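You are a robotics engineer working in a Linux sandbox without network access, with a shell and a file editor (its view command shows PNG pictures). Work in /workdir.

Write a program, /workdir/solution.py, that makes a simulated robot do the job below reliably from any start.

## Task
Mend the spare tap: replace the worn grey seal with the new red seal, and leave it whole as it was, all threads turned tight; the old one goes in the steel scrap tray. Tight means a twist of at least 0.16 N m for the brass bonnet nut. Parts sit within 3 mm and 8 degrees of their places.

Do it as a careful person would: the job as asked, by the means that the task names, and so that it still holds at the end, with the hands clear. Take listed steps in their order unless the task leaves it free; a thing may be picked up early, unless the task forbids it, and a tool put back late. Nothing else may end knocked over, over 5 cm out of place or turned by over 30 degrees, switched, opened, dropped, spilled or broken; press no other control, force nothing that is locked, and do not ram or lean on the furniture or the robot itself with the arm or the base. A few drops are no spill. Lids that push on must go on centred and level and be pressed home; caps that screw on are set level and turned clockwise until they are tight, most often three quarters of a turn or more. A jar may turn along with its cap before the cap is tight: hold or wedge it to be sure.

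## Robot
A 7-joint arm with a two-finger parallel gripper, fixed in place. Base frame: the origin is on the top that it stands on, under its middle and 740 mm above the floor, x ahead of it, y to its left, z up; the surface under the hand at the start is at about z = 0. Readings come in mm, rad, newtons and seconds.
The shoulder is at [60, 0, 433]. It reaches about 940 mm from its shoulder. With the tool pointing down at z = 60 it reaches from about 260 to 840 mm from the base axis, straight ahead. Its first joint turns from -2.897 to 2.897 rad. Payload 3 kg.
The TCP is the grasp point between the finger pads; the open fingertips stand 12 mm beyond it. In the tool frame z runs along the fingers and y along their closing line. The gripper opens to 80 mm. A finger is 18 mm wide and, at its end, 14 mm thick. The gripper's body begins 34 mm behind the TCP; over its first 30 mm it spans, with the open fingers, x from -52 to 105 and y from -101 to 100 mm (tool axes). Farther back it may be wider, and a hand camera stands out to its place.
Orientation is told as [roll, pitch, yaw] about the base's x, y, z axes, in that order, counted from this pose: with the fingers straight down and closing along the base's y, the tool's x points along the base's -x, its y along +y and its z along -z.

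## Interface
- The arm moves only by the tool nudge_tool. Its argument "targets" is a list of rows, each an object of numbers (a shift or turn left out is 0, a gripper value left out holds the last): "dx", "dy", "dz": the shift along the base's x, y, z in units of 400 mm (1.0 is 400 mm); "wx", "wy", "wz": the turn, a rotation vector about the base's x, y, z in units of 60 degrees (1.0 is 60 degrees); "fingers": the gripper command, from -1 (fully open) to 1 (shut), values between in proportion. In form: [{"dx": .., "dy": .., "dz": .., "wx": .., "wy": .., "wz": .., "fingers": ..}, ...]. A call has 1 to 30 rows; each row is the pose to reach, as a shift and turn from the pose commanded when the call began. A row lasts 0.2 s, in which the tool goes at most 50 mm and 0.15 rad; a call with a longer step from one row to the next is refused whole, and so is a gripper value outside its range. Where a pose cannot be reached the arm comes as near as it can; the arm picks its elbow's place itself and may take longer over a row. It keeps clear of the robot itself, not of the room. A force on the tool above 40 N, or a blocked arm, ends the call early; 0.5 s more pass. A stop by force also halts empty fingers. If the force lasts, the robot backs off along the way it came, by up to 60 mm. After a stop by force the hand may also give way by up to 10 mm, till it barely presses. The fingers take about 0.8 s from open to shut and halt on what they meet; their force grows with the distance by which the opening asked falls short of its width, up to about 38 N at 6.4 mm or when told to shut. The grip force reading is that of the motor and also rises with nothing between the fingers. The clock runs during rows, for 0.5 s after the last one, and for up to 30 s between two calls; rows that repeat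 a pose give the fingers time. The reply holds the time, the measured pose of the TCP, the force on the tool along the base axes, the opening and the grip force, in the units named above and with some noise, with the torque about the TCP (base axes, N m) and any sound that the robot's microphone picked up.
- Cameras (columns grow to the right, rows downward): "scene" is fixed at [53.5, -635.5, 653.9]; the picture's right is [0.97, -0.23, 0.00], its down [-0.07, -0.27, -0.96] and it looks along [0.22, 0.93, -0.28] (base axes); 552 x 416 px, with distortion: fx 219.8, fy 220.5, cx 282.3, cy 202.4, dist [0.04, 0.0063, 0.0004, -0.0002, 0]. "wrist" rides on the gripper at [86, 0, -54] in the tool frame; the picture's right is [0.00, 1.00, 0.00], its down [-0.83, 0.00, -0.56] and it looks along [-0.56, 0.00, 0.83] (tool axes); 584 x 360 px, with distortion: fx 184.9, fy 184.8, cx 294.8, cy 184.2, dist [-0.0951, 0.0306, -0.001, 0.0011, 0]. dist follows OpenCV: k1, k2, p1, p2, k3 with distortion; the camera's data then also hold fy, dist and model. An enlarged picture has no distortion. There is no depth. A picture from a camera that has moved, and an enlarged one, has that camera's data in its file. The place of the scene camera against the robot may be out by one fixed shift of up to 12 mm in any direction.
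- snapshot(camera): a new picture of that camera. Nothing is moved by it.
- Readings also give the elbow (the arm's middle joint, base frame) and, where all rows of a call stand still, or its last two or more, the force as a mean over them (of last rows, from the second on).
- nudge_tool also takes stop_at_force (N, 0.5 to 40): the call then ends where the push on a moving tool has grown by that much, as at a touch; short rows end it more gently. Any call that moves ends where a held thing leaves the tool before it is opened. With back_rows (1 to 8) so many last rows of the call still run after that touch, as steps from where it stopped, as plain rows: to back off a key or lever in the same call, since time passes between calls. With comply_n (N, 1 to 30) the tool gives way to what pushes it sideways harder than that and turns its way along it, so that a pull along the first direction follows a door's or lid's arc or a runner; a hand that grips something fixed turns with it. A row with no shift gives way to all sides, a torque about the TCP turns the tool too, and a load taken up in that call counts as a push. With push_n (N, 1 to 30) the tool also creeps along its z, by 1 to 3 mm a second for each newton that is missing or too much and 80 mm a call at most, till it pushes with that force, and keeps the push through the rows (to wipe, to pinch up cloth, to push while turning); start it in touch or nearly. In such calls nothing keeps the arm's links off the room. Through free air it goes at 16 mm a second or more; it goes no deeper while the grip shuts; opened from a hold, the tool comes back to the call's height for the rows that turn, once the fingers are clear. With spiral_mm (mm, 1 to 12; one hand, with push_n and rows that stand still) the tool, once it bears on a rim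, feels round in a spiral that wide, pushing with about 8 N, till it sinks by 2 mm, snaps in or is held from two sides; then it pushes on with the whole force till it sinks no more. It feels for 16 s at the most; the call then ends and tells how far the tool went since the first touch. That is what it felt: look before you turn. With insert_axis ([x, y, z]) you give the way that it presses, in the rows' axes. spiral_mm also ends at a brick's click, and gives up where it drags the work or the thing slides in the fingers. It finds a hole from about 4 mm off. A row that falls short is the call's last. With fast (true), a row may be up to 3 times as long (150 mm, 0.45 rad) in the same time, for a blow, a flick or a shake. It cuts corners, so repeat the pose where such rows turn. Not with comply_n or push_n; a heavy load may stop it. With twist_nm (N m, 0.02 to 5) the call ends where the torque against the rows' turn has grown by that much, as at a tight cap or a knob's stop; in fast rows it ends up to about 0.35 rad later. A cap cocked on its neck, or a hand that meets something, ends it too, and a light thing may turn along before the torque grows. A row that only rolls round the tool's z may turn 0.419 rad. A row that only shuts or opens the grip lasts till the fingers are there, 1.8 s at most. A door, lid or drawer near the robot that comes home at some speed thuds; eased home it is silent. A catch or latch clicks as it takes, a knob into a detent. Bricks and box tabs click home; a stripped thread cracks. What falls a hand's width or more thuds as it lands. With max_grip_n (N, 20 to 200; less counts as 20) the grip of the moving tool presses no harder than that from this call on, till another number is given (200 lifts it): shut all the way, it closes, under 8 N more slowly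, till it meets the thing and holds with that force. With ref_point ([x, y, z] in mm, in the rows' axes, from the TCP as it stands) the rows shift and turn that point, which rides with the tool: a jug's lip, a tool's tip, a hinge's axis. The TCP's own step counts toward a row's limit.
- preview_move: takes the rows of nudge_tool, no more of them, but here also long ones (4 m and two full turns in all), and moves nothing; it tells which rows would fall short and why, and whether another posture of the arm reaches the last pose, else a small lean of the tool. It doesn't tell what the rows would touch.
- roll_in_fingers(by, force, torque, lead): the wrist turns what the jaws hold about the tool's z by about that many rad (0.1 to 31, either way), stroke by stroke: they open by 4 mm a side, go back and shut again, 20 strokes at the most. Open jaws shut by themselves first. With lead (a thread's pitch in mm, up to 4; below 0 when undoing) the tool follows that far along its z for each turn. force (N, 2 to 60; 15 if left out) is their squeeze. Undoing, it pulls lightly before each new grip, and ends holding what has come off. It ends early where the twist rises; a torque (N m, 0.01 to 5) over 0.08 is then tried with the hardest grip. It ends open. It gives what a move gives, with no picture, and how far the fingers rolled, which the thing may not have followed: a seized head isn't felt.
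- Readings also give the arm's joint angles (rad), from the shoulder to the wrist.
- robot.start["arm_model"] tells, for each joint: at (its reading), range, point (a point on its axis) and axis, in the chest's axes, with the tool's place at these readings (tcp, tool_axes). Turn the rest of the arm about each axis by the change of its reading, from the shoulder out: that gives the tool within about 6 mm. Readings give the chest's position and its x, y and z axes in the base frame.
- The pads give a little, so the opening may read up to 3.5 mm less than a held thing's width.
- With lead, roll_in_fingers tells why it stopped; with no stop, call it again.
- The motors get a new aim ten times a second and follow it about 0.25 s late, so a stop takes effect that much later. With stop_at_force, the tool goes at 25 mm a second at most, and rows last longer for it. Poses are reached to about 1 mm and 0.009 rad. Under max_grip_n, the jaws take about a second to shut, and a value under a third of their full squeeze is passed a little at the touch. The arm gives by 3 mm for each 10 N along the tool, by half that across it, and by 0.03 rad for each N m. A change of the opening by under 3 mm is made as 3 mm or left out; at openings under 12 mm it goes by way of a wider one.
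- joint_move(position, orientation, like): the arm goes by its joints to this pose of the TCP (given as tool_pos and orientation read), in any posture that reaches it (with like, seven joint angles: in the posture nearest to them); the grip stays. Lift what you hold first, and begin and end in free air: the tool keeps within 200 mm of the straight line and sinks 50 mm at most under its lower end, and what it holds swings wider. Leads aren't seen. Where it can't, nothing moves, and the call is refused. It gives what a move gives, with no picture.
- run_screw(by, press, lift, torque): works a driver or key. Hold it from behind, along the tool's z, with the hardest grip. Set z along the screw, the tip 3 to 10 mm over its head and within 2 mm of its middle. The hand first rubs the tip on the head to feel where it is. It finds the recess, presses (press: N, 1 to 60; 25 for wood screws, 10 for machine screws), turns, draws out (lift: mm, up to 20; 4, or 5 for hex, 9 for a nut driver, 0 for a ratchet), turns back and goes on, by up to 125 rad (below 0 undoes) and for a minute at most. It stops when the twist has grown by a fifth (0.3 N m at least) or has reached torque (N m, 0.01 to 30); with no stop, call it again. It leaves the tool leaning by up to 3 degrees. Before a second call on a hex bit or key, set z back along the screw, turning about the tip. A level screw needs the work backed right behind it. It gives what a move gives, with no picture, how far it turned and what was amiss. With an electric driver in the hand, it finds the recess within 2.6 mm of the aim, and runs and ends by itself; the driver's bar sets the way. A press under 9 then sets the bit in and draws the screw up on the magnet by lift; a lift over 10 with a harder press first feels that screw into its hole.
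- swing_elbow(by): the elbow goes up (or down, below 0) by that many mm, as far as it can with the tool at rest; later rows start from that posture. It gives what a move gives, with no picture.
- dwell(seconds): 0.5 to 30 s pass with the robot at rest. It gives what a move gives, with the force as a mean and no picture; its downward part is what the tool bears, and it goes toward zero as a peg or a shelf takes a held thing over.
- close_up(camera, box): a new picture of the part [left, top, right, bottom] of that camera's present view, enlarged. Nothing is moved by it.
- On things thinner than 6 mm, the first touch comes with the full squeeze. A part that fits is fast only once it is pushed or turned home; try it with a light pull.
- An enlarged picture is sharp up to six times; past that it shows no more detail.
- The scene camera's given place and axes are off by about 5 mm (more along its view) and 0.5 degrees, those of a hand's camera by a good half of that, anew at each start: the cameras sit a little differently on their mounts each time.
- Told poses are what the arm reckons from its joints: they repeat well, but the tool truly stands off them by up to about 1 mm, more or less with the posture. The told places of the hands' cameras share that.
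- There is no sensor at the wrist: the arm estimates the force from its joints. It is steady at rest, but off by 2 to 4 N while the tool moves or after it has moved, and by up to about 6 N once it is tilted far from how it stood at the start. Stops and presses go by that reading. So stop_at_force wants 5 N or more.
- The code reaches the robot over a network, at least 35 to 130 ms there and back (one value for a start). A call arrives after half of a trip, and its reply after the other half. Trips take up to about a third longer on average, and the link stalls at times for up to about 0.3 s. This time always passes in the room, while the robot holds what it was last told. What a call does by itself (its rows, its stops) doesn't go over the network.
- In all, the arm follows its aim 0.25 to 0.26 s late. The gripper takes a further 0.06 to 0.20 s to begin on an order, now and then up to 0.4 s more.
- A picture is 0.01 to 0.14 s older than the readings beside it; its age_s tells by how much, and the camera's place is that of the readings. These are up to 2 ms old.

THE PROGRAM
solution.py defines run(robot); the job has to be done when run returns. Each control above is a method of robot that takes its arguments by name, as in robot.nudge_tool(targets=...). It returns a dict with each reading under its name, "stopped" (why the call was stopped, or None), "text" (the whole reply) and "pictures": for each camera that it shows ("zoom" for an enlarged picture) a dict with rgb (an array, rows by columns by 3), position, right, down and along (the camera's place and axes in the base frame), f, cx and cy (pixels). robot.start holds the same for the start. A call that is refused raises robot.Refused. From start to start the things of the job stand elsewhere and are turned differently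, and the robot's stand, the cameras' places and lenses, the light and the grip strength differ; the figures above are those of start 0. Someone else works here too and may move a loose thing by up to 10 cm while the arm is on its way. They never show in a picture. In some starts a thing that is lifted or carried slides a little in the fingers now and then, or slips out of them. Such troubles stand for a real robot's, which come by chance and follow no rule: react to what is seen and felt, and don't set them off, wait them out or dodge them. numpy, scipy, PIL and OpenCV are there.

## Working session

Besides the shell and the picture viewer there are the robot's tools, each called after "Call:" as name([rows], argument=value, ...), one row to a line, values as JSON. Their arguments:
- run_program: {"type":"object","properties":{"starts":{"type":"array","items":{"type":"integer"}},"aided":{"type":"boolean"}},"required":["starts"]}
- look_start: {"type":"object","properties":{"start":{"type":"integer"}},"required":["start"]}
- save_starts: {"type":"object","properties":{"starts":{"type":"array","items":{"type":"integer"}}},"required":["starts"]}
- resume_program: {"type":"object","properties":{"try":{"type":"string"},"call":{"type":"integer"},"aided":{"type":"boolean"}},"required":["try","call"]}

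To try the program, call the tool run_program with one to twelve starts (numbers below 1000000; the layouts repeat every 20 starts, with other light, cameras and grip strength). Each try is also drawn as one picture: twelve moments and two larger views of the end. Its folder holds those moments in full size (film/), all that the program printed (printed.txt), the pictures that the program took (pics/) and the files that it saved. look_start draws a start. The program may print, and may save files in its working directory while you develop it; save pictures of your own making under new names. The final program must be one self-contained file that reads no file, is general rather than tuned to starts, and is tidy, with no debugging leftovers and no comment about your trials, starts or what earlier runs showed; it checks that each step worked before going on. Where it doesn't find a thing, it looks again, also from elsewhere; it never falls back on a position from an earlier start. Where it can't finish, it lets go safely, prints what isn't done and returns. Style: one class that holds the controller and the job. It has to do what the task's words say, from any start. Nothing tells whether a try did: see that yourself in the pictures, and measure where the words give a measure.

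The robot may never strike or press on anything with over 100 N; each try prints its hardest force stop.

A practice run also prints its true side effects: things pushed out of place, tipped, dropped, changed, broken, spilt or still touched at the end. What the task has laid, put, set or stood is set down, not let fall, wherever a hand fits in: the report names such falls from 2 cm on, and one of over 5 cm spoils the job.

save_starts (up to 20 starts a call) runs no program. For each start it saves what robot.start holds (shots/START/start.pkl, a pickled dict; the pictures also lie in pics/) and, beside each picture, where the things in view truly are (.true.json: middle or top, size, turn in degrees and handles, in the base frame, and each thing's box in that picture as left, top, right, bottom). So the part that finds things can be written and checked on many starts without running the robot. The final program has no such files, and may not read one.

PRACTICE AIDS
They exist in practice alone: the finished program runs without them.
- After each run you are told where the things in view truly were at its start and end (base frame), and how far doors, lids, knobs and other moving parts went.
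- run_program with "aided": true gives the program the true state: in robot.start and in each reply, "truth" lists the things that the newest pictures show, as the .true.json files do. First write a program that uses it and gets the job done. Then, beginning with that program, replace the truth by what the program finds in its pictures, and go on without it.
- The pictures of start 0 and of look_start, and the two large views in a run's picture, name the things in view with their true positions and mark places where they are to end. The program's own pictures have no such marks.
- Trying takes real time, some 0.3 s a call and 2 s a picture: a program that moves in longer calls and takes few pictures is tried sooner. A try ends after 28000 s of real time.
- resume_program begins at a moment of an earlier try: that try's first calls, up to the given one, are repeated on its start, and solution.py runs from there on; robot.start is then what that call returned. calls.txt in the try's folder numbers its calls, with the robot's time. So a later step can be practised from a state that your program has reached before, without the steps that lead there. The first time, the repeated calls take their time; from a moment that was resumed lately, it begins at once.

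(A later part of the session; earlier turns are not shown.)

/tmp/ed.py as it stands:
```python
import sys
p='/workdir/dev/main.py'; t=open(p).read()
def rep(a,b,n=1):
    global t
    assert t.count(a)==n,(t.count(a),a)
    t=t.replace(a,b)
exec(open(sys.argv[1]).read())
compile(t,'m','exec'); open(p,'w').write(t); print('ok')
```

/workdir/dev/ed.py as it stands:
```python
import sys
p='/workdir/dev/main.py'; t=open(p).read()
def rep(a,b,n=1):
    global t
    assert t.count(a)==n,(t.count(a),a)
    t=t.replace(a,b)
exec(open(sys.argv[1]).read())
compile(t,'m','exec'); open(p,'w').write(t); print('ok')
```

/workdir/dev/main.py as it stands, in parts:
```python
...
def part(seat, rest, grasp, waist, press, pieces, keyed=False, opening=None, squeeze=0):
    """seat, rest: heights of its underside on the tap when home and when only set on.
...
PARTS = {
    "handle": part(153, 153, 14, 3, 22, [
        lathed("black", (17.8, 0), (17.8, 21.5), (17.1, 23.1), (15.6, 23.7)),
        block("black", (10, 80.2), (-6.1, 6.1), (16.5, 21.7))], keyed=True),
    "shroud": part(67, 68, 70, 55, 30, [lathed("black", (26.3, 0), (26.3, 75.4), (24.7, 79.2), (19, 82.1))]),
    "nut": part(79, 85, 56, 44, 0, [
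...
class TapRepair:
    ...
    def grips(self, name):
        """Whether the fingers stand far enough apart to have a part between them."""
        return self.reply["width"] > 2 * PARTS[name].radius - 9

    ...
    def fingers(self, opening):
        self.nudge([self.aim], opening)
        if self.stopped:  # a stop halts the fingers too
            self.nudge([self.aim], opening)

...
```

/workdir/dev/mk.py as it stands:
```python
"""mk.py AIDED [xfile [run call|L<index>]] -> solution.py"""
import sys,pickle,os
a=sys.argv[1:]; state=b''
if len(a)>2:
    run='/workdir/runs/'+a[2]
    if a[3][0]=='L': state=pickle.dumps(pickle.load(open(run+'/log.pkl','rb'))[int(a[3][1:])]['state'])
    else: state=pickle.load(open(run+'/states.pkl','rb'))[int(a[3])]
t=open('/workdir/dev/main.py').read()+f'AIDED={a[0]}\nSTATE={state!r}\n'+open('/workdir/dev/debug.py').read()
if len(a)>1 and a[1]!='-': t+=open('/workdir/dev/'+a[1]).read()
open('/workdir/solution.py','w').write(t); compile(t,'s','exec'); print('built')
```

```bash
cd /workdir; awk -F'[# ]' '/^#/{n=$2} n>=204 && n<=222' runs/066_start212/trace.txt | cut -c1-215; grep "passed its limit" runs/066_start212/trace.txt runs/066_start207/trace.txt| cut -c1-230; echo; awk -F'[# ]' '/^#/{n=$2} n>=333 && n<=356' runs/066_start216/trace.txt | cut -c1-215
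```

```text
#204 394 put_on/fetch/pick/back_off/slide [371.2, -155.4, 47.8] F [-1.2, -0.8, 1.0] w 27.5 0.1 q [0.02, 0.04, 0.7]
   fit cartridge match 0.52 at [371.7, -156.7, 13.5] rel [1.6, 0.0, -34.3] rot [-28.4, -0.3] | err [0.3, -0.2, 13.1] yaw -1.8 truetilt 0
   fit cartridge match 0.98 at [371.5, -156.2, -0.4] rel [1.1, 0.0, -48.2] rot [-28.4, 0.4] | err [-0.2, -0.2, -0.8] yaw -1.8 truetilt 0
   fit cartridge match 0.99 at [371.4, -155.8, 0.5] rel [0.7, 0.1, -47.3] rot [-24.5, -1.5] | err [-0.6, -0.2, 0.1] yaw 2.1 truetilt 0
#206 398 put_on/travel/go/slide [371.2, -155.5, 187.0] F [-0.1, -0.3, 1.0] w 19.4 0.1 q [-0.04, 0.01, 0.72]
#207 399 put_on/travel/jump [464.6, -36.8, 186.7] F [-1.1, -1.2, 0.6] w 19.4 0.0 q [-0.02, -0.01, 1.27]
#208 402 put_on/travel/jump [505.2, 128.9, 186.2] F [-1.0, -1.0, -0.4] w 19.4 0.0 q [-0.0, -0.0, 1.8]
#209 403 put_on/travel/go/slide [505.7, 129.1, 186.2] F [-0.8, -0.3, -0.3] w 19.4 0.0 q [0.03, 0.06, 1.74]
#210 404 put_on/travel/go/slide [505.0, 129.7, 170.7] F [-0.6, -1.0, 1.0] w 19.4 0.1 q [0.03, 0.06, 1.74]
   fit cartridge match 0.06 at [504.4, 132.5, 123.4] rel [-1.5, -0.6, -47.3] rot [-28.4, -1.5] | err [-283.2, 150.7, 114.8] yaw -19.8 truetilt 0
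   fit cartridge match 0.06 at [504.0, 131.3, 122.0] rel [-0.3, -1.0, -48.8] rot [-28.5, -2.6] | err [-282.1, 150.2, 113.4] yaw -19.8 truetilt 0
   fit cartridge match 0.05 at [506.7, 132.7, 123.4] rel [-1.5, 1.8, -47.3] rot [-19.1, -1.5] | err [-283.3, 153.0, 114.8] yaw -10.5 truetilt 0
EVENT #211 404s ('the cartridge is not in the hand') hand [505.0, 130.0, 171.0] w 19.4 <- put_on/look_in_hand
Trying again: the cartridge is not in the hand.
   fit cartridge match 0.06 at [506.6, 130.9, 121.2] rel [0.3, 1.6, -49.6] rot [-21.0, -1.8] | err [-281.4, 152.8, 112.6] yaw -12.4 truetilt 0
#213 406 recover/lower_by_feel/travel/go/slide [505.1, 128.7, 199.7] F [-1.2, -0.3, 0.1] w 19.4 0.1 q [0.02, 0.06, 1.74]
#214 408 recover/lower_by_feel/travel/jump [464.5, -36.7, 200.4] F [-1.2, -0.3, 1.7] w 19.4 0.0 q [-0.06, 0.02, 0.88]
#215 410 recover/lower_by_feel/travel/jump [371.8, -155.0, 199.7] F [-1.1, 0.2, 0.3] w 19.4 0.1 q [-0.22, -0.03, 0.02]
#216 415 recover/lower_by_feel/slide [371.5, -155.4, 138.9] F [0.3, 0.4, 1.6] w 19.4 0.1 q [-0.08, 0.21, -0.15]
#217 421 recover/lower_by_feel/slide [371.6, -155.0, 76.8] F [-0.5, 0.4, 0.9] w 19.4 0.0 q [0.05, 0.23, -0.18]
#218 424 recover/lower_by_feel/slide [371.4, -154.6, 48.2] F [-0.6, 0.5, 0.5] w 19.4 0.0 q [0.06, 0.22, -0.18] stopped in row 13: the force on the tool changed by as much as was asked
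#219 425 recover/fingers [371.4, -154.5, 48.1] F [-0.6, 0.4, 0.0] w 49.6 0.1 q [0.06, 0.22, -0.18]
#220 426 recover/back_off/slide [371.6, -154.6, 87.9] F [-1.0, -0.1, 1.4] w 49.6 0.1 q [0.04, 0.23, -0.18]
#221 429 recover/find_part/search_grounds/look_round/travel/go/slide [371.7, -154.7, 350.7] F [-0.8, -0.3, 0.0] w 49.6 0.2 q [-0.22, -0.14, 0.11]
#222 431 recover/find_part/search_grounds/look_round/travel/jump [372.0, -154.9, 349.8] F [-0.8, 0.3, 1.4] w 49.6 0.0 q [-0.0, -0.0, 0.79]
runs/066_start212/trace.txt:#353 733 put_on/release/fingers [498.9, 137.2, 137.0] F [7.3, -4.9, -7.0] w 71.1 4.1 q [-0.03, 0.0, -0.61] stopped in row 1: the force on the tool passed its limit at 50 N (the readings are from after t
runs/066_start207/trace.txt:#174 356 put_on/press_seal_home/lower/slide [399.6, -307.5, 129.9] F [-0.5, -1.0, 0.5] w 16.6 0.1 q [-0.01, 0.02, -0.32] stopped in row 7: the force on the tool passed its limit at 40 N (the readings ar
runs/066_start207/trace.txt:#308 658 put_on/push [400.4, -308.3, 167.1] F [-0.1, 0.6, 1.1] w 35.1 36.4 q [0.0, -0.02, -0.29] stopped in row 2: the force on the tool passed its limit at 40 N (the readings are from after the stop)

#333 711 put_on/fetch/pick/close_on/fingers [184.2, 570.0, 70.2] F [-0.8, -1.0, -0.5] w 52.0 37.4 q [0.02, -0.04, 0.25]
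#334 711 put_on/fetch/pick/back_off/slide [184.1, 570.1, 83.9] F [0.3, -0.6, -1.1] w 52.0 37.5 q [0.02, -0.04, 0.25]
   fit shroud match 1.00 at [184.0, 569.9, 13.7] rel [-0.1, -0.2, -70.2] rot [179.9, 0.1] | err [-0.5, 0.8, -0.3] yaw -12.1 truetilt 0
#336 715 put_on/travel/go/slide [184.4, 569.6, 248.7] F [0.8, -1.9, -0.1] w 52.0 37.8 q [0.03, -0.01, 0.23]
#337 717 put_on/travel/jump [247.7, 494.2, 248.3] F [-0.7, -0.3, -0.8] w 52.0 38.3 q [0.0, 0.0, 0.07]
#338 718 put_on/travel/jump [292.8, 413.1, 248.4] F [-2.1, 0.3, -1.9] w 52.0 38.2 q [-0.04, 0.01, -0.08]
   fit shroud match 1.00 at [292.7, 412.8, 178.2] rel [-0.1, -0.2, -70.2] rot [179.9, 0.1] | err [-1.2, -0.2, -0.8] yaw -12.1 truetilt 0
#340 719 put_on/go/slide [292.5, 413.8, 248.4] F [-2.3, 0.5, -1.8] w 52.0 38.2 q [-0.04, 0.01, -0.08]
#341 724 put_on/lower/slide [292.5, 413.9, 186.8] F [0.3, -1.3, -2.1] w 52.0 38.0 q [-0.03, 0.02, -0.09]
#342 729 put_on/lower/slide [292.8, 414.0, 141.4] F [0.6, -0.8, -0.9] w 52.0 37.9 q [-0.02, 0.02, -0.09]
#343 730 put_on/lower/slide [292.7, 413.9, 141.4] F [-0.9, -1.4, -1.1] w 52.0 37.7 q [-0.02, 0.02, -0.09] stopped in row 4: the force on the tool changed by as much as was asked
#344 731 put_on/push [292.5, 414.0, 141.4] F [0.5, -1.4, 0.8] w 52.0 38.1 q [-0.02, 0.02, -0.09]
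#345 733 put_on/push [292.8, 414.1, 141.3] F [-0.9, -1.6, 2.7] w 52.0 37.6 q [-0.02, 0.02, -0.09]
#346 734 put_on/push [292.7, 414.2, 141.3] F [-0.7, -2.7, 5.8] w 52.0 38.2 q [-0.02, 0.02, -0.09]
#347 736 put_on/push [292.9, 414.0, 141.3] F [-1.9, -1.0, 8.3] w 52.0 37.7 q [-0.02, 0.02, -0.09]
#348 737 put_on/push [292.8, 414.1, 141.2] F [-1.2, -1.7, 10.4] w 52.0 38.0 q [-0.02, 0.02, -0.09]
#349 738 put_on/push [292.7, 414.2, 141.2] F [-1.3, -2.3, 12.9] w 52.0 37.7 q [-0.02, 0.02, -0.09]
#350 740 put_on/push [293.0, 414.4, 141.1] F [-2.0, -3.2, 15.8] w 52.0 37.9 q [-0.02, 0.02, -0.09]
#351 741 put_on/push [293.0, 413.8, 140.3] F [-0.1, -5.6, 15.4] w 52.0 37.5 q [-0.02, 0.02, -0.09] heard: snap
#352 743 put_on/ease_off [292.9, 413.6, 140.3] F [1.9, -0.8, 3.4] w 52.0 37.5 q [-0.01, 0.02, -0.09]
#353 746 put_on/lift_off/slide [292.1, 413.1, 157.6] F [-0.1, 0.2, -2.4] w 52.0 37.4 q [-0.01, 0.02, -0.09] heard: pop
#354 748 put_on/lift_off/go/slide [291.7, 412.8, 248.7] F [-1.6, 0.1, -2.8] w 52.0 37.8 q [-0.0, 0.0, -0.08]
#355 749 put_on/park/travel/jump [246.8, 494.5, 248.0] F [1.2, -1.3, -2.3] w 52.0 38.2 q [0.0, 0.0, 0.07]
#356 751 put_on/park/travel/jump [185.3, 569.1, 249.0] F [-1.4, -1.5, -2.2] w 52.0 37.8 q [0.05, -0.03, 0.24]
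```

```bash
cd /workdir; awk -F'[# ]' '/^#/{n=$2} n>=196 && n<=204' runs/066_start212/trace.txt | cut -c1-235; echo; awk -F'[# ]' '/^#/{n=$2} n>=318 && n<=333' runs/066_start216/trace.txt | cut -c1-215;  awk -F'[# ]' '/^#/{n=$2} n>=357 && n<=400' runs/066_start216/trace.txt | grep -E "fit|EVENT|snap|close_on|release" | cut -c1-200
```

```text
#196 382 put_on/fetch/pick/reach_for/travel/go/slide [504.8, 130.5, 152.5] F [-1.1, 1.7, 0.9] w 17.3 0.1 q [0.03, -0.03, -0.83]
#197 384 put_on/fetch/pick/reach_for/travel/jump [464.5, -36.2, 153.1] F [-1.1, 0.9, 1.9] w 17.3 0.0 q [-0.01, 0.0, -0.06]
#198 386 put_on/fetch/pick/reach_for/travel/jump [371.1, -155.8, 152.9] F [-1.4, 0.5, 0.2] w 17.3 0.0 q [0.01, 0.02, 0.71]
#199 388 put_on/fetch/pick/reach_for/travel/go/slide [371.8, -155.8, 100.7] F [-2.1, 1.1, 0.8] w 49.3 0.1 q [0.01, 0.03, 0.7]
   fit cartridge match 0.98 at [371.5, -155.5, 0.0] rel [0.1, -0.1, -100.7] rot [-28.4, -0.3] | err [0.1, -0.2, -0.4] yaw 1.2 truetilt 0
#201 389 put_on/fetch/pick/reach_for/go/slide [371.6, -155.6, 100.9] F [-2.0, 1.2, 0.9] w 49.3 0.1 q [0.01, 0.03, 0.7]
#202 392 put_on/fetch/pick/reach_for/slide [371.6, -155.6, 34.5] F [-2.1, -0.5, 1.3] w 49.3 0.0 q [0.02, 0.04, 0.7]
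#203 393 put_on/fetch/pick/close_on/fingers [371.5, -155.5, 34.3] F [-2.2, -0.6, 1.4] w 26.9 37.2 q [0.02, 0.04, 0.7]
#204 394 put_on/fetch/pick/back_off/slide [371.2, -155.4, 47.8] F [-1.2, -0.8, 1.0] w 27.5 0.1 q [0.02, 0.04, 0.7]
   fit cartridge match 0.52 at [371.7, -156.7, 13.5] rel [1.6, 0.0, -34.3] rot [-28.4, -0.3] | err [0.3, -0.2, 13.1] yaw -1.8 truetilt 0
   fit cartridge match 0.98 at [371.5, -156.2, -0.4] rel [1.1, 0.0, -48.2] rot [-28.4, 0.4] | err [-0.2, -0.2, -0.8] yaw -1.8 truetilt 0
   fit cartridge match 0.99 at [371.4, -155.8, 0.5] rel [0.7, 0.1, -47.3] rot [-24.5, -1.5] | err [-0.6, -0.2, 0.1] yaw 2.1 truetilt 0

#318 680 put_on/tighten/turn_back/turn_to/slide [292.9, 413.0, 135.6] F [-1.9, -0.2, -0.6] w 67.3 0.2 q [0.06, -0.08, -0.02]
#319 680 put_on/tighten/turn_back/turn_to/go/slide [292.9, 412.8, 135.6] F [-0.3, -1.1, -0.3] w 67.3 0.0 q [0.05, -0.09, -0.0]
#320 694 put_on/tighten/roll [292.4, 413.6, 135.1] F [-1.1, -2.3, -2.0] w 67.7 0.1 q [-0.02, 0.02, 0.32] fingers rolled: 0.192 strokes: 2 stopped: the twist at the wrist rose to the torque asked for
#321 696 put_on/tighten/turn_back/turn_to/slide [292.8, 412.5, 135.0] F [-0.4, -1.0, -2.0] w 67.7 0.0 q [0.06, -0.1, 0.0]
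#322 697 put_on/tighten/turn_back/turn_to/go/slide [293.3, 412.5, 135.1] F [-2.1, -1.3, -1.7] w 67.7 0.0 q [0.07, -0.09, -0.01]
#323 698 put_on/tighten/go/slide [293.0, 412.8, 199.8] F [-1.2, -2.2, -1.5] w 67.7 0.0 q [0.11, -0.05, -0.04]
#324 699 put_on/travel/go/slide [293.0, 412.4, 203.4] F [-0.6, -0.6, -1.3] w 67.7 0.0 q [0.11, -0.05, -0.04]
#325 700 put_on/travel/jump [293.4, 413.2, 204.7] F [-1.4, 0.1, -1.1] w 67.7 0.1 q [0.03, -0.02, -0.06]
   fit nut match 0.89 at [292.8, 413.2, 80.0] rel [0.3, 1.0, -124.7] rot [179.9, 0.2] | err [-0.8, -0.2, 1.4] yaw -123.1 truetilt 0
===== put_on shroud
#327 701 put_on/fetch/pick/reach_for/travel/jump [248.1, 494.1, 204.0] F [-1.5, 0.5, -1.5] w 67.7 0.0 q [-0.02, 0.0, 0.07]
#328 702 put_on/fetch/pick/reach_for/travel/jump [183.6, 569.6, 204.0] F [-0.1, -0.3, -0.3] w 67.7 0.2 q [0.02, -0.02, 0.23]
#329 705 put_on/fetch/pick/reach_for/travel/go/slide [183.8, 569.7, 118.7] F [1.3, -2.3, -0.4] w 74.7 0.0 q [0.02, -0.03, 0.24]
   fit shroud match 1.00 at [184.3, 570.0, 0.0] rel [0.7, -0.4, -118.7] rot [179.9, 0.1] | err [-0.3, 0.6, 0.0] yaw -12.1 truetilt 0
#331 706 put_on/fetch/pick/reach_for/go/slide [184.1, 570.5, 118.5] F [1.0, -2.2, 0.3] w 74.7 0.1 q [0.02, -0.03, 0.24]
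#332 709 put_on/fetch/pick/reach_for/slide [184.3, 569.9, 70.3] F [-0.7, -0.9, -0.8] w 74.7 0.0 q [0.02, -0.04, 0.25]
#333 711 put_on/fetch/pick/close_on/fingers [184.2, 570.0, 70.2] F [-0.8, -1.0, -0.5] w 52.0 37.4 q [0.02, -0.04, 0.25]
   fit shroud match 0.67 at [183.6, 569.0, 13.8] rel [-0.9, -0.2, -70.2] rot [179.9, 0.1] | err [-1.0, -0.1, 2.9] yaw -11.1 truetilt 0
   fit shroud match 1.00 at [183.9, 569.8, 11.0] rel [-0.1, -0.2, -73.0] rot [179.9, 0.5] | err [-0.2, -0.0, 0.1] yaw -11.1 truetilt 0
#361 762 put_on/park/release/fingers [183.8, 569.8, 72.8] F [-0.7, -1.5, 0.7] w 75.1 0.1 q [0.02, -0.04, 0.25]
   fit shroud match 1.00 at [183.6, 569.8, -0.1] rel [0.1, 0.1, -72.9] rot [168.4, 0.5] | err [-0.4, 0.3, -0.0] yaw -22.5 truetilt 0
   fit shroud match 1.00 at [183.8, 569.6, -0.0] rel [-0.0, -0.2, -72.8] rot [-179.6, 0.5] | err [-0.4, 0.1, 0.0] yaw -10.5 truetilt 0
#364 763 put_on/park/release/back_off/slide [183.9, 568.7, 117.8] F [0.1, -0.6, -1.9] w 75.1 0.0 q [0.03, -0.04, 0.25]
   fit shroud match 1.00 at [183.7, 569.2, 0.0] rel [0.6, 0.2, -117.8] rot [179.9, 0.1] | err [-0.8, -0.0, 0.0] yaw -11.1 truetilt 0
EVENT #365 763s ('the shroud did not go on') hand [184.0, 569.0, 118.0] w 75.1 <- put_on
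   fit shroud match 0.03 at [193.7, 565.0, 46.0] rel [0.8, -10.7, -71.6] rot [179.8, 1.1] | err [-0.5, -10.8, 46.1] yaw -11.1 truetilt 0
   fit shroud match 0.30 at [183.6, 568.9, 41.6] rel [0.0, 0.1, -76.0] rot [-179.7, -1.0] | err [-1.2, -0.0, 41.7] yaw -10.7 truetilt 0
EVENT recognise shroud [187.0, 569.0, 15.0] 1.0 ([183.0, 570.0, 41.0], 'yaw', -88, 'tilt', 0) ([184.0, 570.0, 41.0], 166.0, 0)
   fit shroud match 1.00 at [184.5, 569.9, 0.0] rel [-1.2, -0.4, -118.3] rot [-179.9, -0.0] | err [-0.5, 0.1, 0.0] yaw 105.7 truetilt 0
#384 798 put_on/fetch/pick/close_on/fingers [184.5, 570.2, 69.8] F [-0.8, -0.5, -0.6] w 52.9 37.4 q [0.02, -0.04, -1.79]
   fit shroud match 1.00 at [184.5, 570.4, 14.0] rel [0.1, -0.2, -69.8] rot [-179.9, -0.0] | err [-0.5, 0.6, 0.0] yaw 105.7 truetilt 0
   fit shroud match 1.00 at [292.6, 413.5, 178.2] rel [-0.0, -0.2, -69.8] rot [-179.9, -0.0] | err [0.3, 0.6, -0.8] yaw 106.0 truetilt 0
```

```bash
cd /workdir; cat > /tmp/a.py <<'EOF'
import glob,re,collections,numpy as np
D=collections.defaultdict(list)
for f in sorted(glob.glob('/workdir/runs/05[3-9]*/trace.txt')+glob.glob('/workdir/runs/06*/trace.txt')):
    name=None; held=False
    for l in open(f):
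        if l.startswith('====='): name=l.split(' ',2)[2].strip(); held=False
        if l.startswith('EVENT #'): held=False
        m=re.match(r'#(\d+) \d+ (\S+) .* w ([\d.]+) ([-\d.]+) q',l)
        if not m: continue
        if 'close_on' in m[2]: held=True
        if re.search('release|tighten|recover|withdraw',m[2]) and 'close_on' not in m[2]: held=False
        if held: D[name].append((float(m[4]),float(m[3]),f.split('/')[3][-3:],m[1],'left' in l))
for k,v in D.items():
    v.sort(); print(k,len(v),np.percentile([x[0] for x in v],[1,5,50]).round(1)); print('   ',[x for x in v if x[0]<(3 if 'new' in k else 12)][:22])
EOF
./p /tmp/a.py
```

```text
new seal 588 [2.9 3.6 5.2]
    [(0.0, 24.0, '175', '13', True), (0.0, 24.0, '175', '301', True), (0.0, 34.4, '180', '176', False), (0.1, 24.1, '147', '154', True), (0.9, 24.2, '155', '179', True), (2.7, 25.1, '199', '174', False), (2.9, 25.3, '193', '221', False)]
handle 2053 [27.9 29.  35.4]
    [(0.0, 4.3, '175', '465', True)]
shroud 1869 [27.7 29.1 35.8]
    [(0.0, 13.3, '202', '281', True), (3.2, 0.0, '211', '319', True)]
nut 1677 [27.8 29.  35.1]
    [(0.0, 19.6, '156', '92', True), (0.1, 10.9, '212', '277', True), (0.1, 22.0, '198', '104', True)]
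cartridge 2130 [27.8 29.  35.7]
    [(0.0, 19.4, '212', '207', False), (0.0, 19.4, '212', '208', False), (0.0, 19.4, '212', '209', False), (0.1, 19.4, '212', '206', False), (0.1, 19.4, '212', '210', False), (0.1, 27.5, '212', '204', False)]
old seal 805 [27.9 29.3 35.6]
    []
```

```bash
cd /workdir; awk -F'[# ]' '/^#/{n=$2} n>=177 && n<=186' runs/054_start155/trace.txt | cut -c1-215; echo;  awk -F'[# ]' '/^#/{n=$2} n>=174 && n<=181' runs/056_start180/trace.txt | cut -c1-215
```

```text
#177 385 put_on/fetch/pick/reach_for/lower/slide [164.3, 584.4, 12.2] F [-1.6, 0.7, 1.0] w 35.9 0.1 q [0.01, -0.02, -2.31] stopped in row 10: the force on the tool changed by as much as was asked
#178 385 put_on/fetch/pick/reach_for/slide [164.9, 585.4, 13.7] F [0.4, -0.3, -0.7] w 35.9 0.1 q [0.01, -0.01, -2.31]
#179 387 put_on/fetch/pick/close_on/fingers [165.4, 585.2, 13.6] F [0.8, 0.3, -0.1] w 24.2 0.9 q [0.01, -0.01, -2.31] stopped in row 1: the held thing left the tool
#180 388 put_on/fetch/pick/back_off/slide [165.4, 584.9, 27.6] F [-0.2, -0.5, -0.4] w 25.7 5.8 q [0.01, -0.02, -2.31]
   fit new seal match 0.97 at [164.9, 584.8, 14.0] rel [0.5, -0.1, -13.6] rot [147.2, 0.0] | err [0.2, 0.1, 0.4] yaw -33.0 truetilt 0
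#182 391 put_on/travel/go/slide [165.0, 584.0, 136.3] F [1.5, 0.2, 0.4] w 25.7 6.1 q [0.02, -0.02, -2.31]
#183 394 put_on/travel/jump [115.1, 499.3, 137.0] F [0.2, -0.4, 0.1] w 25.7 5.8 q [0.02, -0.03, -0.44]
   fit new seal match 1.00 at [115.0, 499.8, 123.4] rel [0.4, -0.1, -13.6] rot [147.2, 0.0] | err [-0.2, 0.0, -0.2] yaw -32.9 truetilt 0
#185 395 put_on/go/slide [115.1, 499.3, 136.7] F [0.2, -0.6, 0.2] w 25.7 6.3 q [0.02, -0.03, -0.44]
#186 397 put_on/lower/slide [115.1, 499.3, 123.9] F [-0.2, -0.5, 0.6] w 25.7 6.3 q [0.02, -0.03, -0.44]

#174 376 put_on/fetch/pick/reach_for/lower/slide [337.2, 40.9, 12.2] F [-1.2, 0.5, 1.6] w 35.9 0.1 q [-0.04, -0.06, -0.9] stopped in row 8: the force on the tool changed by as much as was asked
#175 377 put_on/fetch/pick/reach_for/slide [335.9, 40.1, 14.0] F [-1.0, -0.6, -0.2] w 35.9 0.1 q [-0.04, -0.06, -0.9]
#176 379 put_on/fetch/pick/close_on/fingers [336.1, 39.8, 14.0] F [0.1, -0.6, -0.2] w 34.4 0.0 q [-0.04, -0.06, -0.9]
#177 380 put_on/fetch/pick/back_off/slide [336.1, 40.5, 27.7] F [-0.8, -0.1, -1.1] w 25.5 4.8 q [-0.04, -0.06, -0.89]
   fit new seal match 1.00 at [336.4, 41.0, 13.7] rel [0.6, -0.0, -14.0] rot [-57.8, 0.0] | err [0.2, -0.4, 0.1] yaw 179.1 truetilt 0
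#179 382 put_on/travel/go/slide [335.9, 40.3, 137.2] F [-1.2, 0.3, -1.6] w 25.5 4.9 q [0.06, -0.06, -0.92]
#180 384 put_on/travel/jump [442.7, 53.2, 136.7] F [-1.2, 0.4, -0.1] w 25.5 4.4 q [-0.02, 0.03, -0.61]
#181 385 put_on/travel/jump [550.1, 64.2, 136.4] F [-0.8, -0.4, -1.5] w 25.5 4.8 q [0.0, 0.0, -0.22]
   fit new seal match 1.00 at [550.7, 64.5, 122.4] rel [0.7, 0.0, -14.0] rot [-57.8, 0.0] | err [0.5, -0.7, -0.2] yaw 179.2 truetilt 0
```

```bash
cd /workdir; cat > /tmp/e.py <<'EOF'
rep('''        """Whether the fingers stand far enough apart to have a part between them."""
        return self.reply["width"] > 2 * PARTS[name].radius - 9
''','''        """Whether the fingers press on something about as wide as this part."""
        return self.reply["width"] > 2 * PARTS[name].radius - 9 and self.reply["grip_force"] > 1
''')
rep('''        self.fingers(PARTS[name].squeeze)
        if not self.grips(name):
            raise LookupError(f"the fingers missed the {name}")
''','''        for _ in range(2):
            self.fingers(PARTS[name].squeeze)
            if self.grips(name):
                break
        else:
            raise LookupError(f"the fingers missed the {name}")
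''')
rep('''            if self.stopped or force > 34 or "snap" in self.reply["text"] or height < home - 4 or (
                    height < home + 2 and force > least):
                break
''','''            if "snap" in self.reply["text"] and height < home + 8:
                return True
            if self.stopped or force > 34 or height < home - 4 or height < home + 2 and force > least:
                break
''')
EOF
python3 dev/ed.py /tmp/e.py; python3 dev/mk.py 1
```

```text
ok
built
```

Call:
run_program(starts=[206,218,219,220,221,222,223,224,225,226,227,228], aided=true)

```text
start 206: the program ran to its end; ended at 741 s after 388 calls; force stops 0; side effects: none; picture: runs/067_start206/film.png
truly, at the start (base frame, mm): new red seal middle [166.0, 703.0, 5.0], turned 70.0 degrees; black tap handle middle [276.0, 420.0, 163.0], turned -160.0 degrees; black shroud middle [265.0, 450.0, 109.0], turned -160.0 degrees; scrap top [249.0, 609.0, 4.0], turned 163.0 degrees
truly, at the end (base frame, mm): black tap handle middle [276.0, 420.0, 165.0], turned -160.0 degrees; black shroud middle [265.0, 450.0, 109.0], turned -160.0 degrees; worn grey seal middle [247.0, 609.0, 9.0], turned -149.0 degrees; scrap top [249.0, 609.0, 4.0], turned 163.0 degrees; steel scrap tray middle [249.0, 609.0, 11.0], turned 163.0 degrees; leaflet middle [533.0, 454.0, 133.0], turned -76.0 degrees
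EVENT #64 88s ('the shroud clings to a finger') hand [101.0, 546.0, 71.0] w 74.9 <- take_off/move_aside/set_down/park/release
The tap is mended.
cpu 9

start 218: the program ran to its end; ended at 484 s after 258 calls; force stops 0; side effects: none; picture: runs/067_start218/film.png
truly, at the start (base frame, mm): new red seal middle [169.0, -498.0, 5.0], turned -3.0 degrees; black tap handle middle [76.0, -530.0, 163.0], turned -160.0 degrees; black shroud middle [65.0, -500.0, 109.0], turned -160.0 degrees; scrap top [103.0, -324.0, 4.0], turned -177.0 degrees
truly, at the end (base frame, mm): new red seal middle [65.0, -501.0, 97.0], turned 56.0 degrees; blue tap cartridge middle [64.0, -498.0, 134.0], turned -160.0 degrees; black tap handle middle [-71.0, -408.0, 12.0], turned -160.0 degrees; brass bonnet nut middle [94.0, -397.0, 22.0], turned -75.0 degrees; black shroud middle [-122.0, -535.0, 41.0], turned -160.0 degrees; worn grey seal middle [104.0, -314.0, 9.0], turned -166.0 degrees; scrap top [104.0, -312.0, 4.0], turned 179.0 degrees; steel scrap tray middle [104.0, -312.0, 11.0], turned 179.0 degrees; leaflet middle [353.0, -400.0, 133.0], turned -91.0 degrees
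EVENT #97 240s ('the nut slipped') hand [-67.0, -376.0, 243.0] w 0.0 <- take_off/move_aside/set_down/park/travel/jump
EVENT recognise nut [98.0, -396.0, 15.0] 0.97 ([94.0, -397.0, 22.0], 'yaw', -165, 'tilt', 90) ([94.0, -397.0, 22.0], -75.0, 90)
EVENT #165 344s ('the new seal slipped') hand [169.0, -498.0, 28.0] w 24.0 <- put_on/fetch/pick/back_off/slide
EVENT recognise new seal [169.0, -495.0, 4.0] 0.99 ([169.0, -497.0, 4.0], 'yaw', -90, 'tilt', 0) ([168.0, -497.0, 5.0], -3.0, 0)
EVENT recognise nut [84.0, -400.0, 15.0] 0.88 ([95.0, -397.0, 22.0], 'yaw', 17, 'tilt', 90) ([94.0, -397.0, 22.0], -75.0, 90)
Stopped: there is no room for the hand at the nut. 
cpu 9

start 219: the program ran to its end; ended at 805 s after 415 calls; force stops 0; side effects: none; picture: runs/067_start219/film.png
truly, at the start (base frame, mm): new red seal middle [111.0, -392.0, 5.0], turned 111.0 degrees; black tap handle middle [176.0, -580.0, 163.0], turned -160.0 degrees; black shroud middle [165.0, -550.0, 109.0], turned -160.0 degrees; scrap top [155.0, -290.0, 4.0], turned -90.0 degrees
truly, at the end (base frame, mm): black tap handle middle [176.0, -579.0, 164.0], turned -160.0 degrees; black shroud middle [165.0, -550.0, 109.0], turned -66.0 degrees; leaflet middle [476.0, -495.0, 133.0], turned -87.0 degrees; steel scrap tray middle [155.0, -290.0, 11.0], turned -90.0 degrees
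EVENT #56 79s ('the shroud slipped') hand [165.0, -549.0, 201.0] w 20.4 <- take_off/move_aside/pick/lift_off/go/slide
EVENT #110 274s ('the nut slipped') hand [165.0, -549.0, 215.0] w 13.7 <- take_off/move_aside/pick/lift_off/go/slide
EVENT #306 639s ('the shroud slipped') hand [-13.0, -616.0, 148.0] w 0.0 <- put_on/travel/go/slide
EVENT recognise shroud [-16.0, -660.0, 15.0] 0.92 ([-21.0, -675.0, 26.0], 'yaw', 83, 'tilt', 90) ([-22.0, -675.0, 27.0], 172.0, 90)
EVENT recognise shroud [-22.0, -327.0, 15.0] 0.96 ([-26.0, -348.0, 41.0], 'yaw', -108, 'tilt', 0) ([-27.0, -349.0, 41.0], -14.0, 0)
The tap is mended.
cpu 10

start 220: the program ran to its end; ended at 738 s after 373 calls; force stops 0; side effects: none; picture: runs/067_start220/film.png
truly, at the start (base frame, mm): new red seal middle [391.0, 67.0, 5.0], turned 91.0 degrees; black tap handle middle [579.0, 76.0, 163.0], turned -70.0 degrees; black shroud middle [550.0, 65.0, 109.0], turned -70.0 degrees; scrap top [517.0, -45.0, 4.0], turned 71.0 degrees; steel scrap tray middle [517.0, -45.0, 11.0], turned 71.0 degrees
truly, at the end (base frame, mm): black tap handle middle [580.0, 75.0, 165.0], turned -70.0 degrees; black shroud middle [550.0, 65.0, 109.0], turned -69.0 degrees; worn grey seal middle [514.0, -47.0, 9.0], turned -24.0 degrees; scrap top [517.0, -45.0, 4.0], turned 71.0 degrees; leaflet middle [442.0, 249.0, 133.0], turned 0.0 degrees; steel scrap tray middle [517.0, -45.0, 11.0], turned 71.0 degrees
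EVENT #117 266s ('the cartridge slipped') hand [665.0, -1.0, 157.0] w 0.0 <- take_off/move_aside/set_down/park/travel/jump
EVENT recognise cartridge [641.0, -33.0, 15.0] 0.93 ([630.0, -41.0, 11.0], 'yaw', -95, 'tilt', 90) ([631.0, -43.0, 13.0], -51.0, 90)
EVENT recognise cartridge [391.0, -208.0, 15.0] 0.97 ([401.0, -223.0, 33.0], 'yaw', -88, 'tilt', 0) ([398.0, -224.0, 33.0], -89.0, 0)
The tap is mended.
cpu 13

start 221: the program ran to its end; ended at 696 s after 332 calls; force stops 0; side effects: none; picture: runs/067_start221/film.png
truly, at the start (base frame, mm): new red seal middle [598.0, 388.0, 5.0], turned 68.0 degrees; black tap handle middle [492.0, 244.0, 163.0], turned 155.0 degrees; black shroud middle [506.0, 272.0, 109.0], turned 155.0 degrees; scrap top [682.0, 463.0, 4.0], turned -135.0 degrees
truly, at the end (base frame, mm): black tap handle middle [492.0, 244.0, 165.0], turned 155.0 degrees; black shroud middle [506.0, 272.0, 109.0], turned 155.0 degrees; worn grey seal middle [683.0, 465.0, 9.0], turned -176.0 degrees; scrap top [682.0, 463.0, 4.0], turned -135.0 degrees; leaflet middle [805.0, 255.0, 133.0], turned -119.0 degrees; steel scrap tray middle [682.0, 463.0, 11.0], turned -135.0 degrees
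The tap is mended.
cpu 8

start 222: the program ran to its end; ended at 698 s after 357 calls; force stops 0; side effects: none; picture: runs/067_start222/film.png
truly, at the start (base frame, mm): new red seal middle [95.0, -299.0, 5.0], turned 30.0 degrees; black tap handle middle [322.0, -285.0, 163.0], turned -115.0 degrees; black shroud middle [293.0, -272.0, 109.0], turned -115.0 degrees; scrap top [177.0, -176.0, 4.0], turned -91.0 degrees
truly, at the end (base frame, mm): black tap handle middle [322.0, -286.0, 165.0], turned -115.0 degrees; black shroud middle [293.0, -272.0, 109.0], turned -115.0 degrees; worn grey seal middle [173.0, -174.0, 9.0], turned -104.0 degrees; scrap top [177.0, -176.0, 4.0], turned -91.0 degrees; steel scrap tray middle [177.0, -176.0, 11.0], turned -91.0 degrees; leaflet middle [377.0, 0.0, 133.0], turned -48.0 degrees
EVENT #95 238s ('the nut slipped') hand [294.0, -272.0, 234.0] w 13.6 <- take_off/move_aside/pick/lift_off/go/slide
EVENT #174 344s ('the new seal slipped') hand [96.0, -299.0, 20.0] w 21.1 <- put_on/fetch/pick/back_off/slide
EVENT #176 347s ('the new seal slipped') hand [96.0, -299.0, 137.0] w 24.2 <- put_on/travel/go/slide
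EVENT recognise new seal [96.0, -299.0, 4.0] 1.0 ([95.0, -299.0, 4.0], 'yaw', -89, 'tilt', 0) ([95.0, -298.0, 5.0], 14.0, 0)
The tap is mended.
cpu 9

start 223: the program ran to its end; ended at 701 s after 330 calls; force stops 0; side effects: none; picture: runs/067_start223/film.png
truly, at the start (base frame, mm): new red seal middle [187.0, -259.0, 5.0], turned 55.0 degrees; black tap handle middle [176.0, -480.0, 163.0], turned -160.0 degrees; black shroud middle [165.0, -450.0, 109.0], turned -160.0 degrees; scrap top [43.0, -341.0, 4.0], turned -96.0 degrees; leaflet middle [475.0, -370.0, 133.0], turned -98.0 degrees
truly, at the end (base frame, mm): black tap handle middle [176.0, -479.0, 165.0], turned -161.0 degrees; black shroud middle [165.0, -450.0, 109.0], turned -160.0 degrees; worn grey seal middle [36.0, -339.0, 9.0], turned -174.0 degrees; scrap top [43.0, -341.0, 4.0], turned -96.0 degrees; steel scrap tray middle [43.0, -341.0, 11.0], turned -96.0 degrees; leaflet middle [475.0, -370.0, 133.0], turned -98.0 degrees
The tap is mended.
cpu 8

start 224: the program ran to its end; ended at 779 s after 386 calls; force stops 0; side effects: none; picture: runs/067_start224/film.png
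truly, at the start (base frame, mm): new red seal middle [47.0, -458.0, 5.0], turned -63.0 degrees; black tap handle middle [176.0, -530.0, 163.0], turned -160.0 degrees; black shroud middle [165.0, -500.0, 109.0], turned -160.0 degrees; scrap top [43.0, -337.0, 4.0], turned 101.0 degrees; steel scrap tray middle [43.0, -337.0, 11.0], turned 101.0 degrees
truly, at the end (base frame, mm): black tap handle middle [176.0, -529.0, 165.0], turned -160.0 degrees; black shroud middle [165.0, -500.0, 109.0], turned -160.0 degrees; steel scrap tray middle [43.0, -337.0, 11.0], turned 101.0 degrees; leaflet middle [459.0, -299.0, 133.0], turned -82.0 degrees
EVENT #242 451s ('the nut slipped') hand [-47.0, -462.0, 134.0] w 9.2 <- put_on/travel/go/slide
EVENT recognise nut [-113.0, -501.0, 15.0] 1.0 ([-110.0, -499.0, 22.0], 'yaw', 30, 'tilt', 90) ([-110.0, -499.0, 22.0], 120.0, 90)
EVENT recognise nut [-59.0, -418.0, 15.0] 1.0 ([-61.0, -418.0, 31.0], 'yaw', -90, 'tilt', 0) ([-60.0, -418.0, 31.0], 63.0, 0)
The tap is mended.
cpu 10

start 225: the program ran to its end; ended at 654 s after 318 calls; force stops 0; side effects: none; picture: runs/067_start225/film.png
truly, at the start (base frame, mm): new red seal middle [242.0, -183.0, 5.0], turned 176.0 degrees; black tap handle middle [428.0, -321.0, 163.0], turned -115.0 degrees; black shroud middle [400.0, -307.0, 109.0], turned -115.0 degrees; scrap top [309.0, -376.0, 4.0], turned -88.0 degrees; leaflet middle [407.0, 25.0, 133.0], turned -40.0 degrees; steel scrap tray middle [309.0, -376.0, 11.0], turned -88.0 degrees
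truly, at the end (base frame, mm): black tap handle middle [427.0, -321.0, 165.0], turned -115.0 degrees; black shroud middle [400.0, -307.0, 109.0], turned -115.0 degrees; worn grey seal middle [310.0, -377.0, 9.0], turned -69.0 degrees; scrap top [309.0, -376.0, 4.0], turned -88.0 degrees; steel scrap tray middle [309.0, -376.0, 11.0], turned -88.0 degrees; leaflet middle [407.0, 25.0, 133.0], turned -40.0 degrees
The tap is mended.
cpu 8

start 226: the program ran to its end; ended at 713 s after 348 calls; force stops 0; side effects: none; picture: runs/067_start226/film.png
truly, at the start (base frame, mm): new red seal middle [166.0, 703.0, 5.0], turned 70.0 degrees; black tap handle middle [276.0, 420.0, 163.0], turned -160.0 degrees; black shroud middle [265.0, 450.0, 109.0], turned -160.0 degrees; scrap top [249.0, 609.0, 4.0], turned 163.0 degrees
truly, at the end (base frame, mm): black tap handle middle [275.0, 420.0, 165.0], turned -161.0 degrees; black shroud middle [265.0, 450.0, 109.0], turned -160.0 degrees; worn grey seal middle [247.0, 612.0, 9.0], turned -149.0 degrees; scrap top [249.0, 609.0, 4.0], turned 163.0 degrees; steel scrap tray middle [249.0, 609.0, 11.0], turned 163.0 degrees; leaflet middle [533.0, 454.0, 133.0], turned -76.0 degrees
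EVENT #234 456s ('the nut is not where it was') hand [194.0, 328.0, 98.0] w 65.5 <- put_on/fetch/pick/reach_for/measure
EVENT recognise nut [147.0, 405.0, 15.0] 1.0 ([151.0, 401.0, 31.0], 'yaw', -93, 'tilt', 0) ([151.0, 401.0, 31.0], 115.0, 0)
The tap is mended.
cpu 9

start 227: the program ran to its end; ended at 691 s after 337 calls; force stops 0; side effects: none; picture: runs/067_start227/film.png
truly, at the start (base frame, mm): new red seal middle [332.0, -209.0, 5.0], turned 132.0 degrees; black tap handle middle [428.0, -321.0, 163.0], turned -115.0 degrees; black shroud middle [400.0, -307.0, 109.0], turned -115.0 degrees; scrap top [189.0, -291.0, 4.0], turned 127.0 degrees
truly, at the end (base frame, mm): black tap handle middle [428.0, -321.0, 165.0], turned -115.0 degrees; black shroud middle [400.0, -307.0, 109.0], turned -115.0 degrees; worn grey seal middle [187.0, -289.0, 9.0], turned -99.0 degrees; scrap top [189.0, -291.0, 4.0], turned 127.0 degrees; steel scrap tray middle [189.0, -291.0, 11.0], turned 127.0 degrees; leaflet middle [637.0, -71.0, 133.0], turned -48.0 degrees
EVENT #230 432s ('the nut is not where it was') hand [436.0, -442.0, 99.0] w 65.8 <- put_on/fetch/pick/reach_for/measure
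EVENT recognise nut [382.0, -421.0, 15.0] 1.0 ([386.0, -422.0, 31.0], 'yaw', -84, 'tilt', 0) ([386.0, -422.0, 31.0], -29.0, 0)
The tap is mended.
cpu 9

start 228: the program ran to its end; ended at 716 s after 349 calls; force stops 1, the hardest at 40 N; side effects: none; picture: runs/067_start228/film.png
truly, at the start (base frame, mm): new red seal middle [30.0, -485.0, 5.0], turned -39.0 degrees; black tap handle middle [176.0, -580.0, 163.0], turned -160.0 degrees; black shroud middle [165.0, -550.0, 109.0], turned -160.0 degrees; scrap top [86.0, -352.0, 4.0], turned -177.0 degrees; steel scrap tray middle [86.0, -352.0, 11.0], turned -177.0 degrees; leaflet middle [393.0, -530.0, 133.0], turned -74.0 degrees
truly, at the end (base frame, mm): black tap handle middle [175.0, -579.0, 164.0], turned -160.0 degrees; black shroud middle [165.0, -550.0, 109.0], turned -160.0 degrees; leaflet middle [393.0, -530.0, 133.0], turned -74.0 degrees; steel scrap tray middle [86.0, -352.0, 11.0], turned -177.0 degrees
EVENT #302 646s ('the handle slipped') hand [-0.0, -643.0, 106.0] w 0.0 <- put_on/travel/go/slide
EVENT recognise handle [30.0, -667.0, 12.0] 0.97 ([26.0, -664.0, 12.0], 'yaw', -168, 'tilt', 0) ([33.0, -694.0, 12.0], -168.0, 0)
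The tap is mended.
cpu 10
```

```bash
cd /workdir; wc -l dev/main.py; grep -n "def " dev/main.py; ls runs | tail -5; ls runs/067_start218
```

```text
1599 dev/main.py
22:def frame(position=(0, 0, 0), yaw=0.0, pitch=0.0):
29:def twisted(pose, shift=(0, 0, 0), turn=(0, 0, 0), pivot=None):
38:def raised(pose, height):
42:def backed(hand, z):
47:def apply(pose, points):
51:def turn_between(first, second):
55:def yaw_of(pose):
59:def tilt_of(pose):
63:def wrap(angle):
67:def best_of(fits):
72:def circle(radius, z, count=48):
77:def lattice(xs, ys, zs):
81:def solid(colour, points):
87:def lathed(colour, *profile):
91:def block(colour, xs, ys, zs):
95:def part(seat, rest, grasp, waist, press, pieces, keyed=False, opening=None, squeeze=0):
157:    def __init__(self, robot):
172:    def read(self, reply):
180:    def moved(self, reply, goal):
195:    def grips(self, name):
199:    def nudge(self, poses, opening=None, **options):
208:    def slide(self, goal, step=30, turn=None, **options):
220:    def go(self, goal, **options):
228:    def rise(self, height):
231:    def back_off(self, z):
241:    def fingers(self, opening):
246:    def lower(self, goal, beyond=3.0):
252:    def push(self, home, least):
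267:    def ease_off(self):
275:    def roll(self, by, **options):
279:    def turn_to(self, goal, last_joint):
286:    def turn_back(self, highest=np.inf):
292:    def bearing(position):
298:    def at_bearing(azimuth, distance, z):
301:    def wrist_swing(self, position, heading):
305:    def posture(self, hand):
324:    def can_leave(self, hand, headroom):
328:    def upright(self, position, heading, headroom=0):
338:    def eased(self, hand):
342:    def jump(self, *goals):
357:    def straighten(self):
368:    def travel(self, goal, opening=None):
392:    def on_tap(self, name):
396:    def stands(self, name):
399:    def middle(self, name):
402:    def obstacles(self, without=()):
425:    def clearance(self, obstacles, hand, width, carried=None):
440:    def hands(self, position, headings, pitches=((0, 0),)):
451:    def roomiest(self, hands, width, without=(), carried=None):
466:    def openness(self, spot, obstacles):
470:    def free_spots(self):
484:    def viewpoint(self, spot):
486:        def hidden(hand):
503:    def view(self, picture, on_wrist=True):
514:    def moved_to(view, camera):
517:    def snapshot(self, camera="wrist"):
520:    def close_up(self, points):
531:    def scale_at(view, point):
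536:    def project(view, points):
549:    def sample(image, pixels, outside=None):
556:    def likeness(view, colour):
567:    def read_off(self, view, colour, points):
571:    def outline(self, view, pieces, pose, others):
601:    def edges(self, view, pieces, pose, others, reach):
617:    def shape(self, name):
625:    def fit(self, view, name, pose, freedom, reaches=(5, 3, 2, 1.2, 0.8, 0.8)):
660:    def close_up_of(self, name, pose, margin=8):
664:    def fit_on_tap(self, view, name, guess):
679:    def fit_on_table(self, view, name, guess):
693:    def wrong_way_round(self, view, name, pose):
701:        def darker(inner, outer):
709:    def measure(self, name, least=0.6):
719:    def rib_to_the_back(self, view, pose):
734:    def look_alike(view, name, first, second):
740:    def look_in_hand(self):
760:    def in_picture(self, view, points):
765:    def solids(self, without=()):
774:    def gripper_solids(view):
782:    def ground(centre, reach, z):
787:    def in_sight(self, view, grid, without=()):
798:    def find_leaflet(self, views):
814:        def cover(face):
827:        def agreement(face):
841:    def map_table(self, views):
858:    def table_margin(self, points):
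862:    def from_above(self, views, grid, colour, operation, size, without):
871:    def spot_tray(self, views, centre, reach):
886:    def spot_colour(self, name, views, centre, reach):
899:    def floor_at(self, spot):
905:    def over_floor(self, name, pose):
909:    def settled(self, name, pose):
917:    def ways_to_lie(name):
929:    def recognise(self, name, spot):
956:    def tap_evidence(self, view, spots):
962:        def read(colour, *offsets):
974:    def find_dots(self, view, centre, leeway):
997:    def calibrate(self, sightings):
1002:        def misses(x, chosen):
1024:    def look_round(self, centre, count):
1034:    def find_tap(self):
1058:    def measure_tap(self):
1060:        def sight_dots():
1080:    def survey(self):
1100:    def search_grounds(self, spot):
1108:    def find_tray(self, spot):
1115:    def find_part(self, name, last):
1135:    def find_again(self, name, spot):
1145:    def heading_for(self, name):
1149:    def suits_tap(self, name, turn):
1154:    def grasp_pose(self, name, without=None, like=None):
1186:    def over(self, name, hand):
1191:    def make_room(self, name):
1206:    def sweep(self, name):
1239:    def reach_for(self, name):
1265:    def close_on(self, name):
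1276:    def pick(self, name):
1292:    def lift_off(self, name):
1298:    def fetch(self, name):
1307:    def unscrew(self):
1320:    def draw_off(self):
1333:    def tap_top(self):
1337:    def underside(self):
1341:    def carrying_to(self, position, heading, yaw=None):
1351:    def release(self):
1365:    def clings(self, name):
1370:    def twist_free(self, name):
1378:    def park(self, name):
1395:    def tumble(self, name):
1425:    def set_down(self, name):
1428:    def move_aside(self, name):
1432:    def take_off(self, name):
1436:    def scrap(self, name):
1464:    def in_tray(self, name):
1467:    def put_on(self, name):
1500:    def press_seal_home(self):
1516:    def tighten(self):
1526:    def in_hand(self, name, shift):
1533:    def lower_by_feel(self):
1540:    def recover(self, name):
1558:    def attempt(self, step, name):
1568:    def withdraw(self):
1582:    def run(self):
1598:def run(robot):
067_start224
067_start225
067_start226
067_start227
067_start228
calls.txt
film
film.png
log.pkl
pics
printed.txt
solution.py
states.pkl
trace.txt
```

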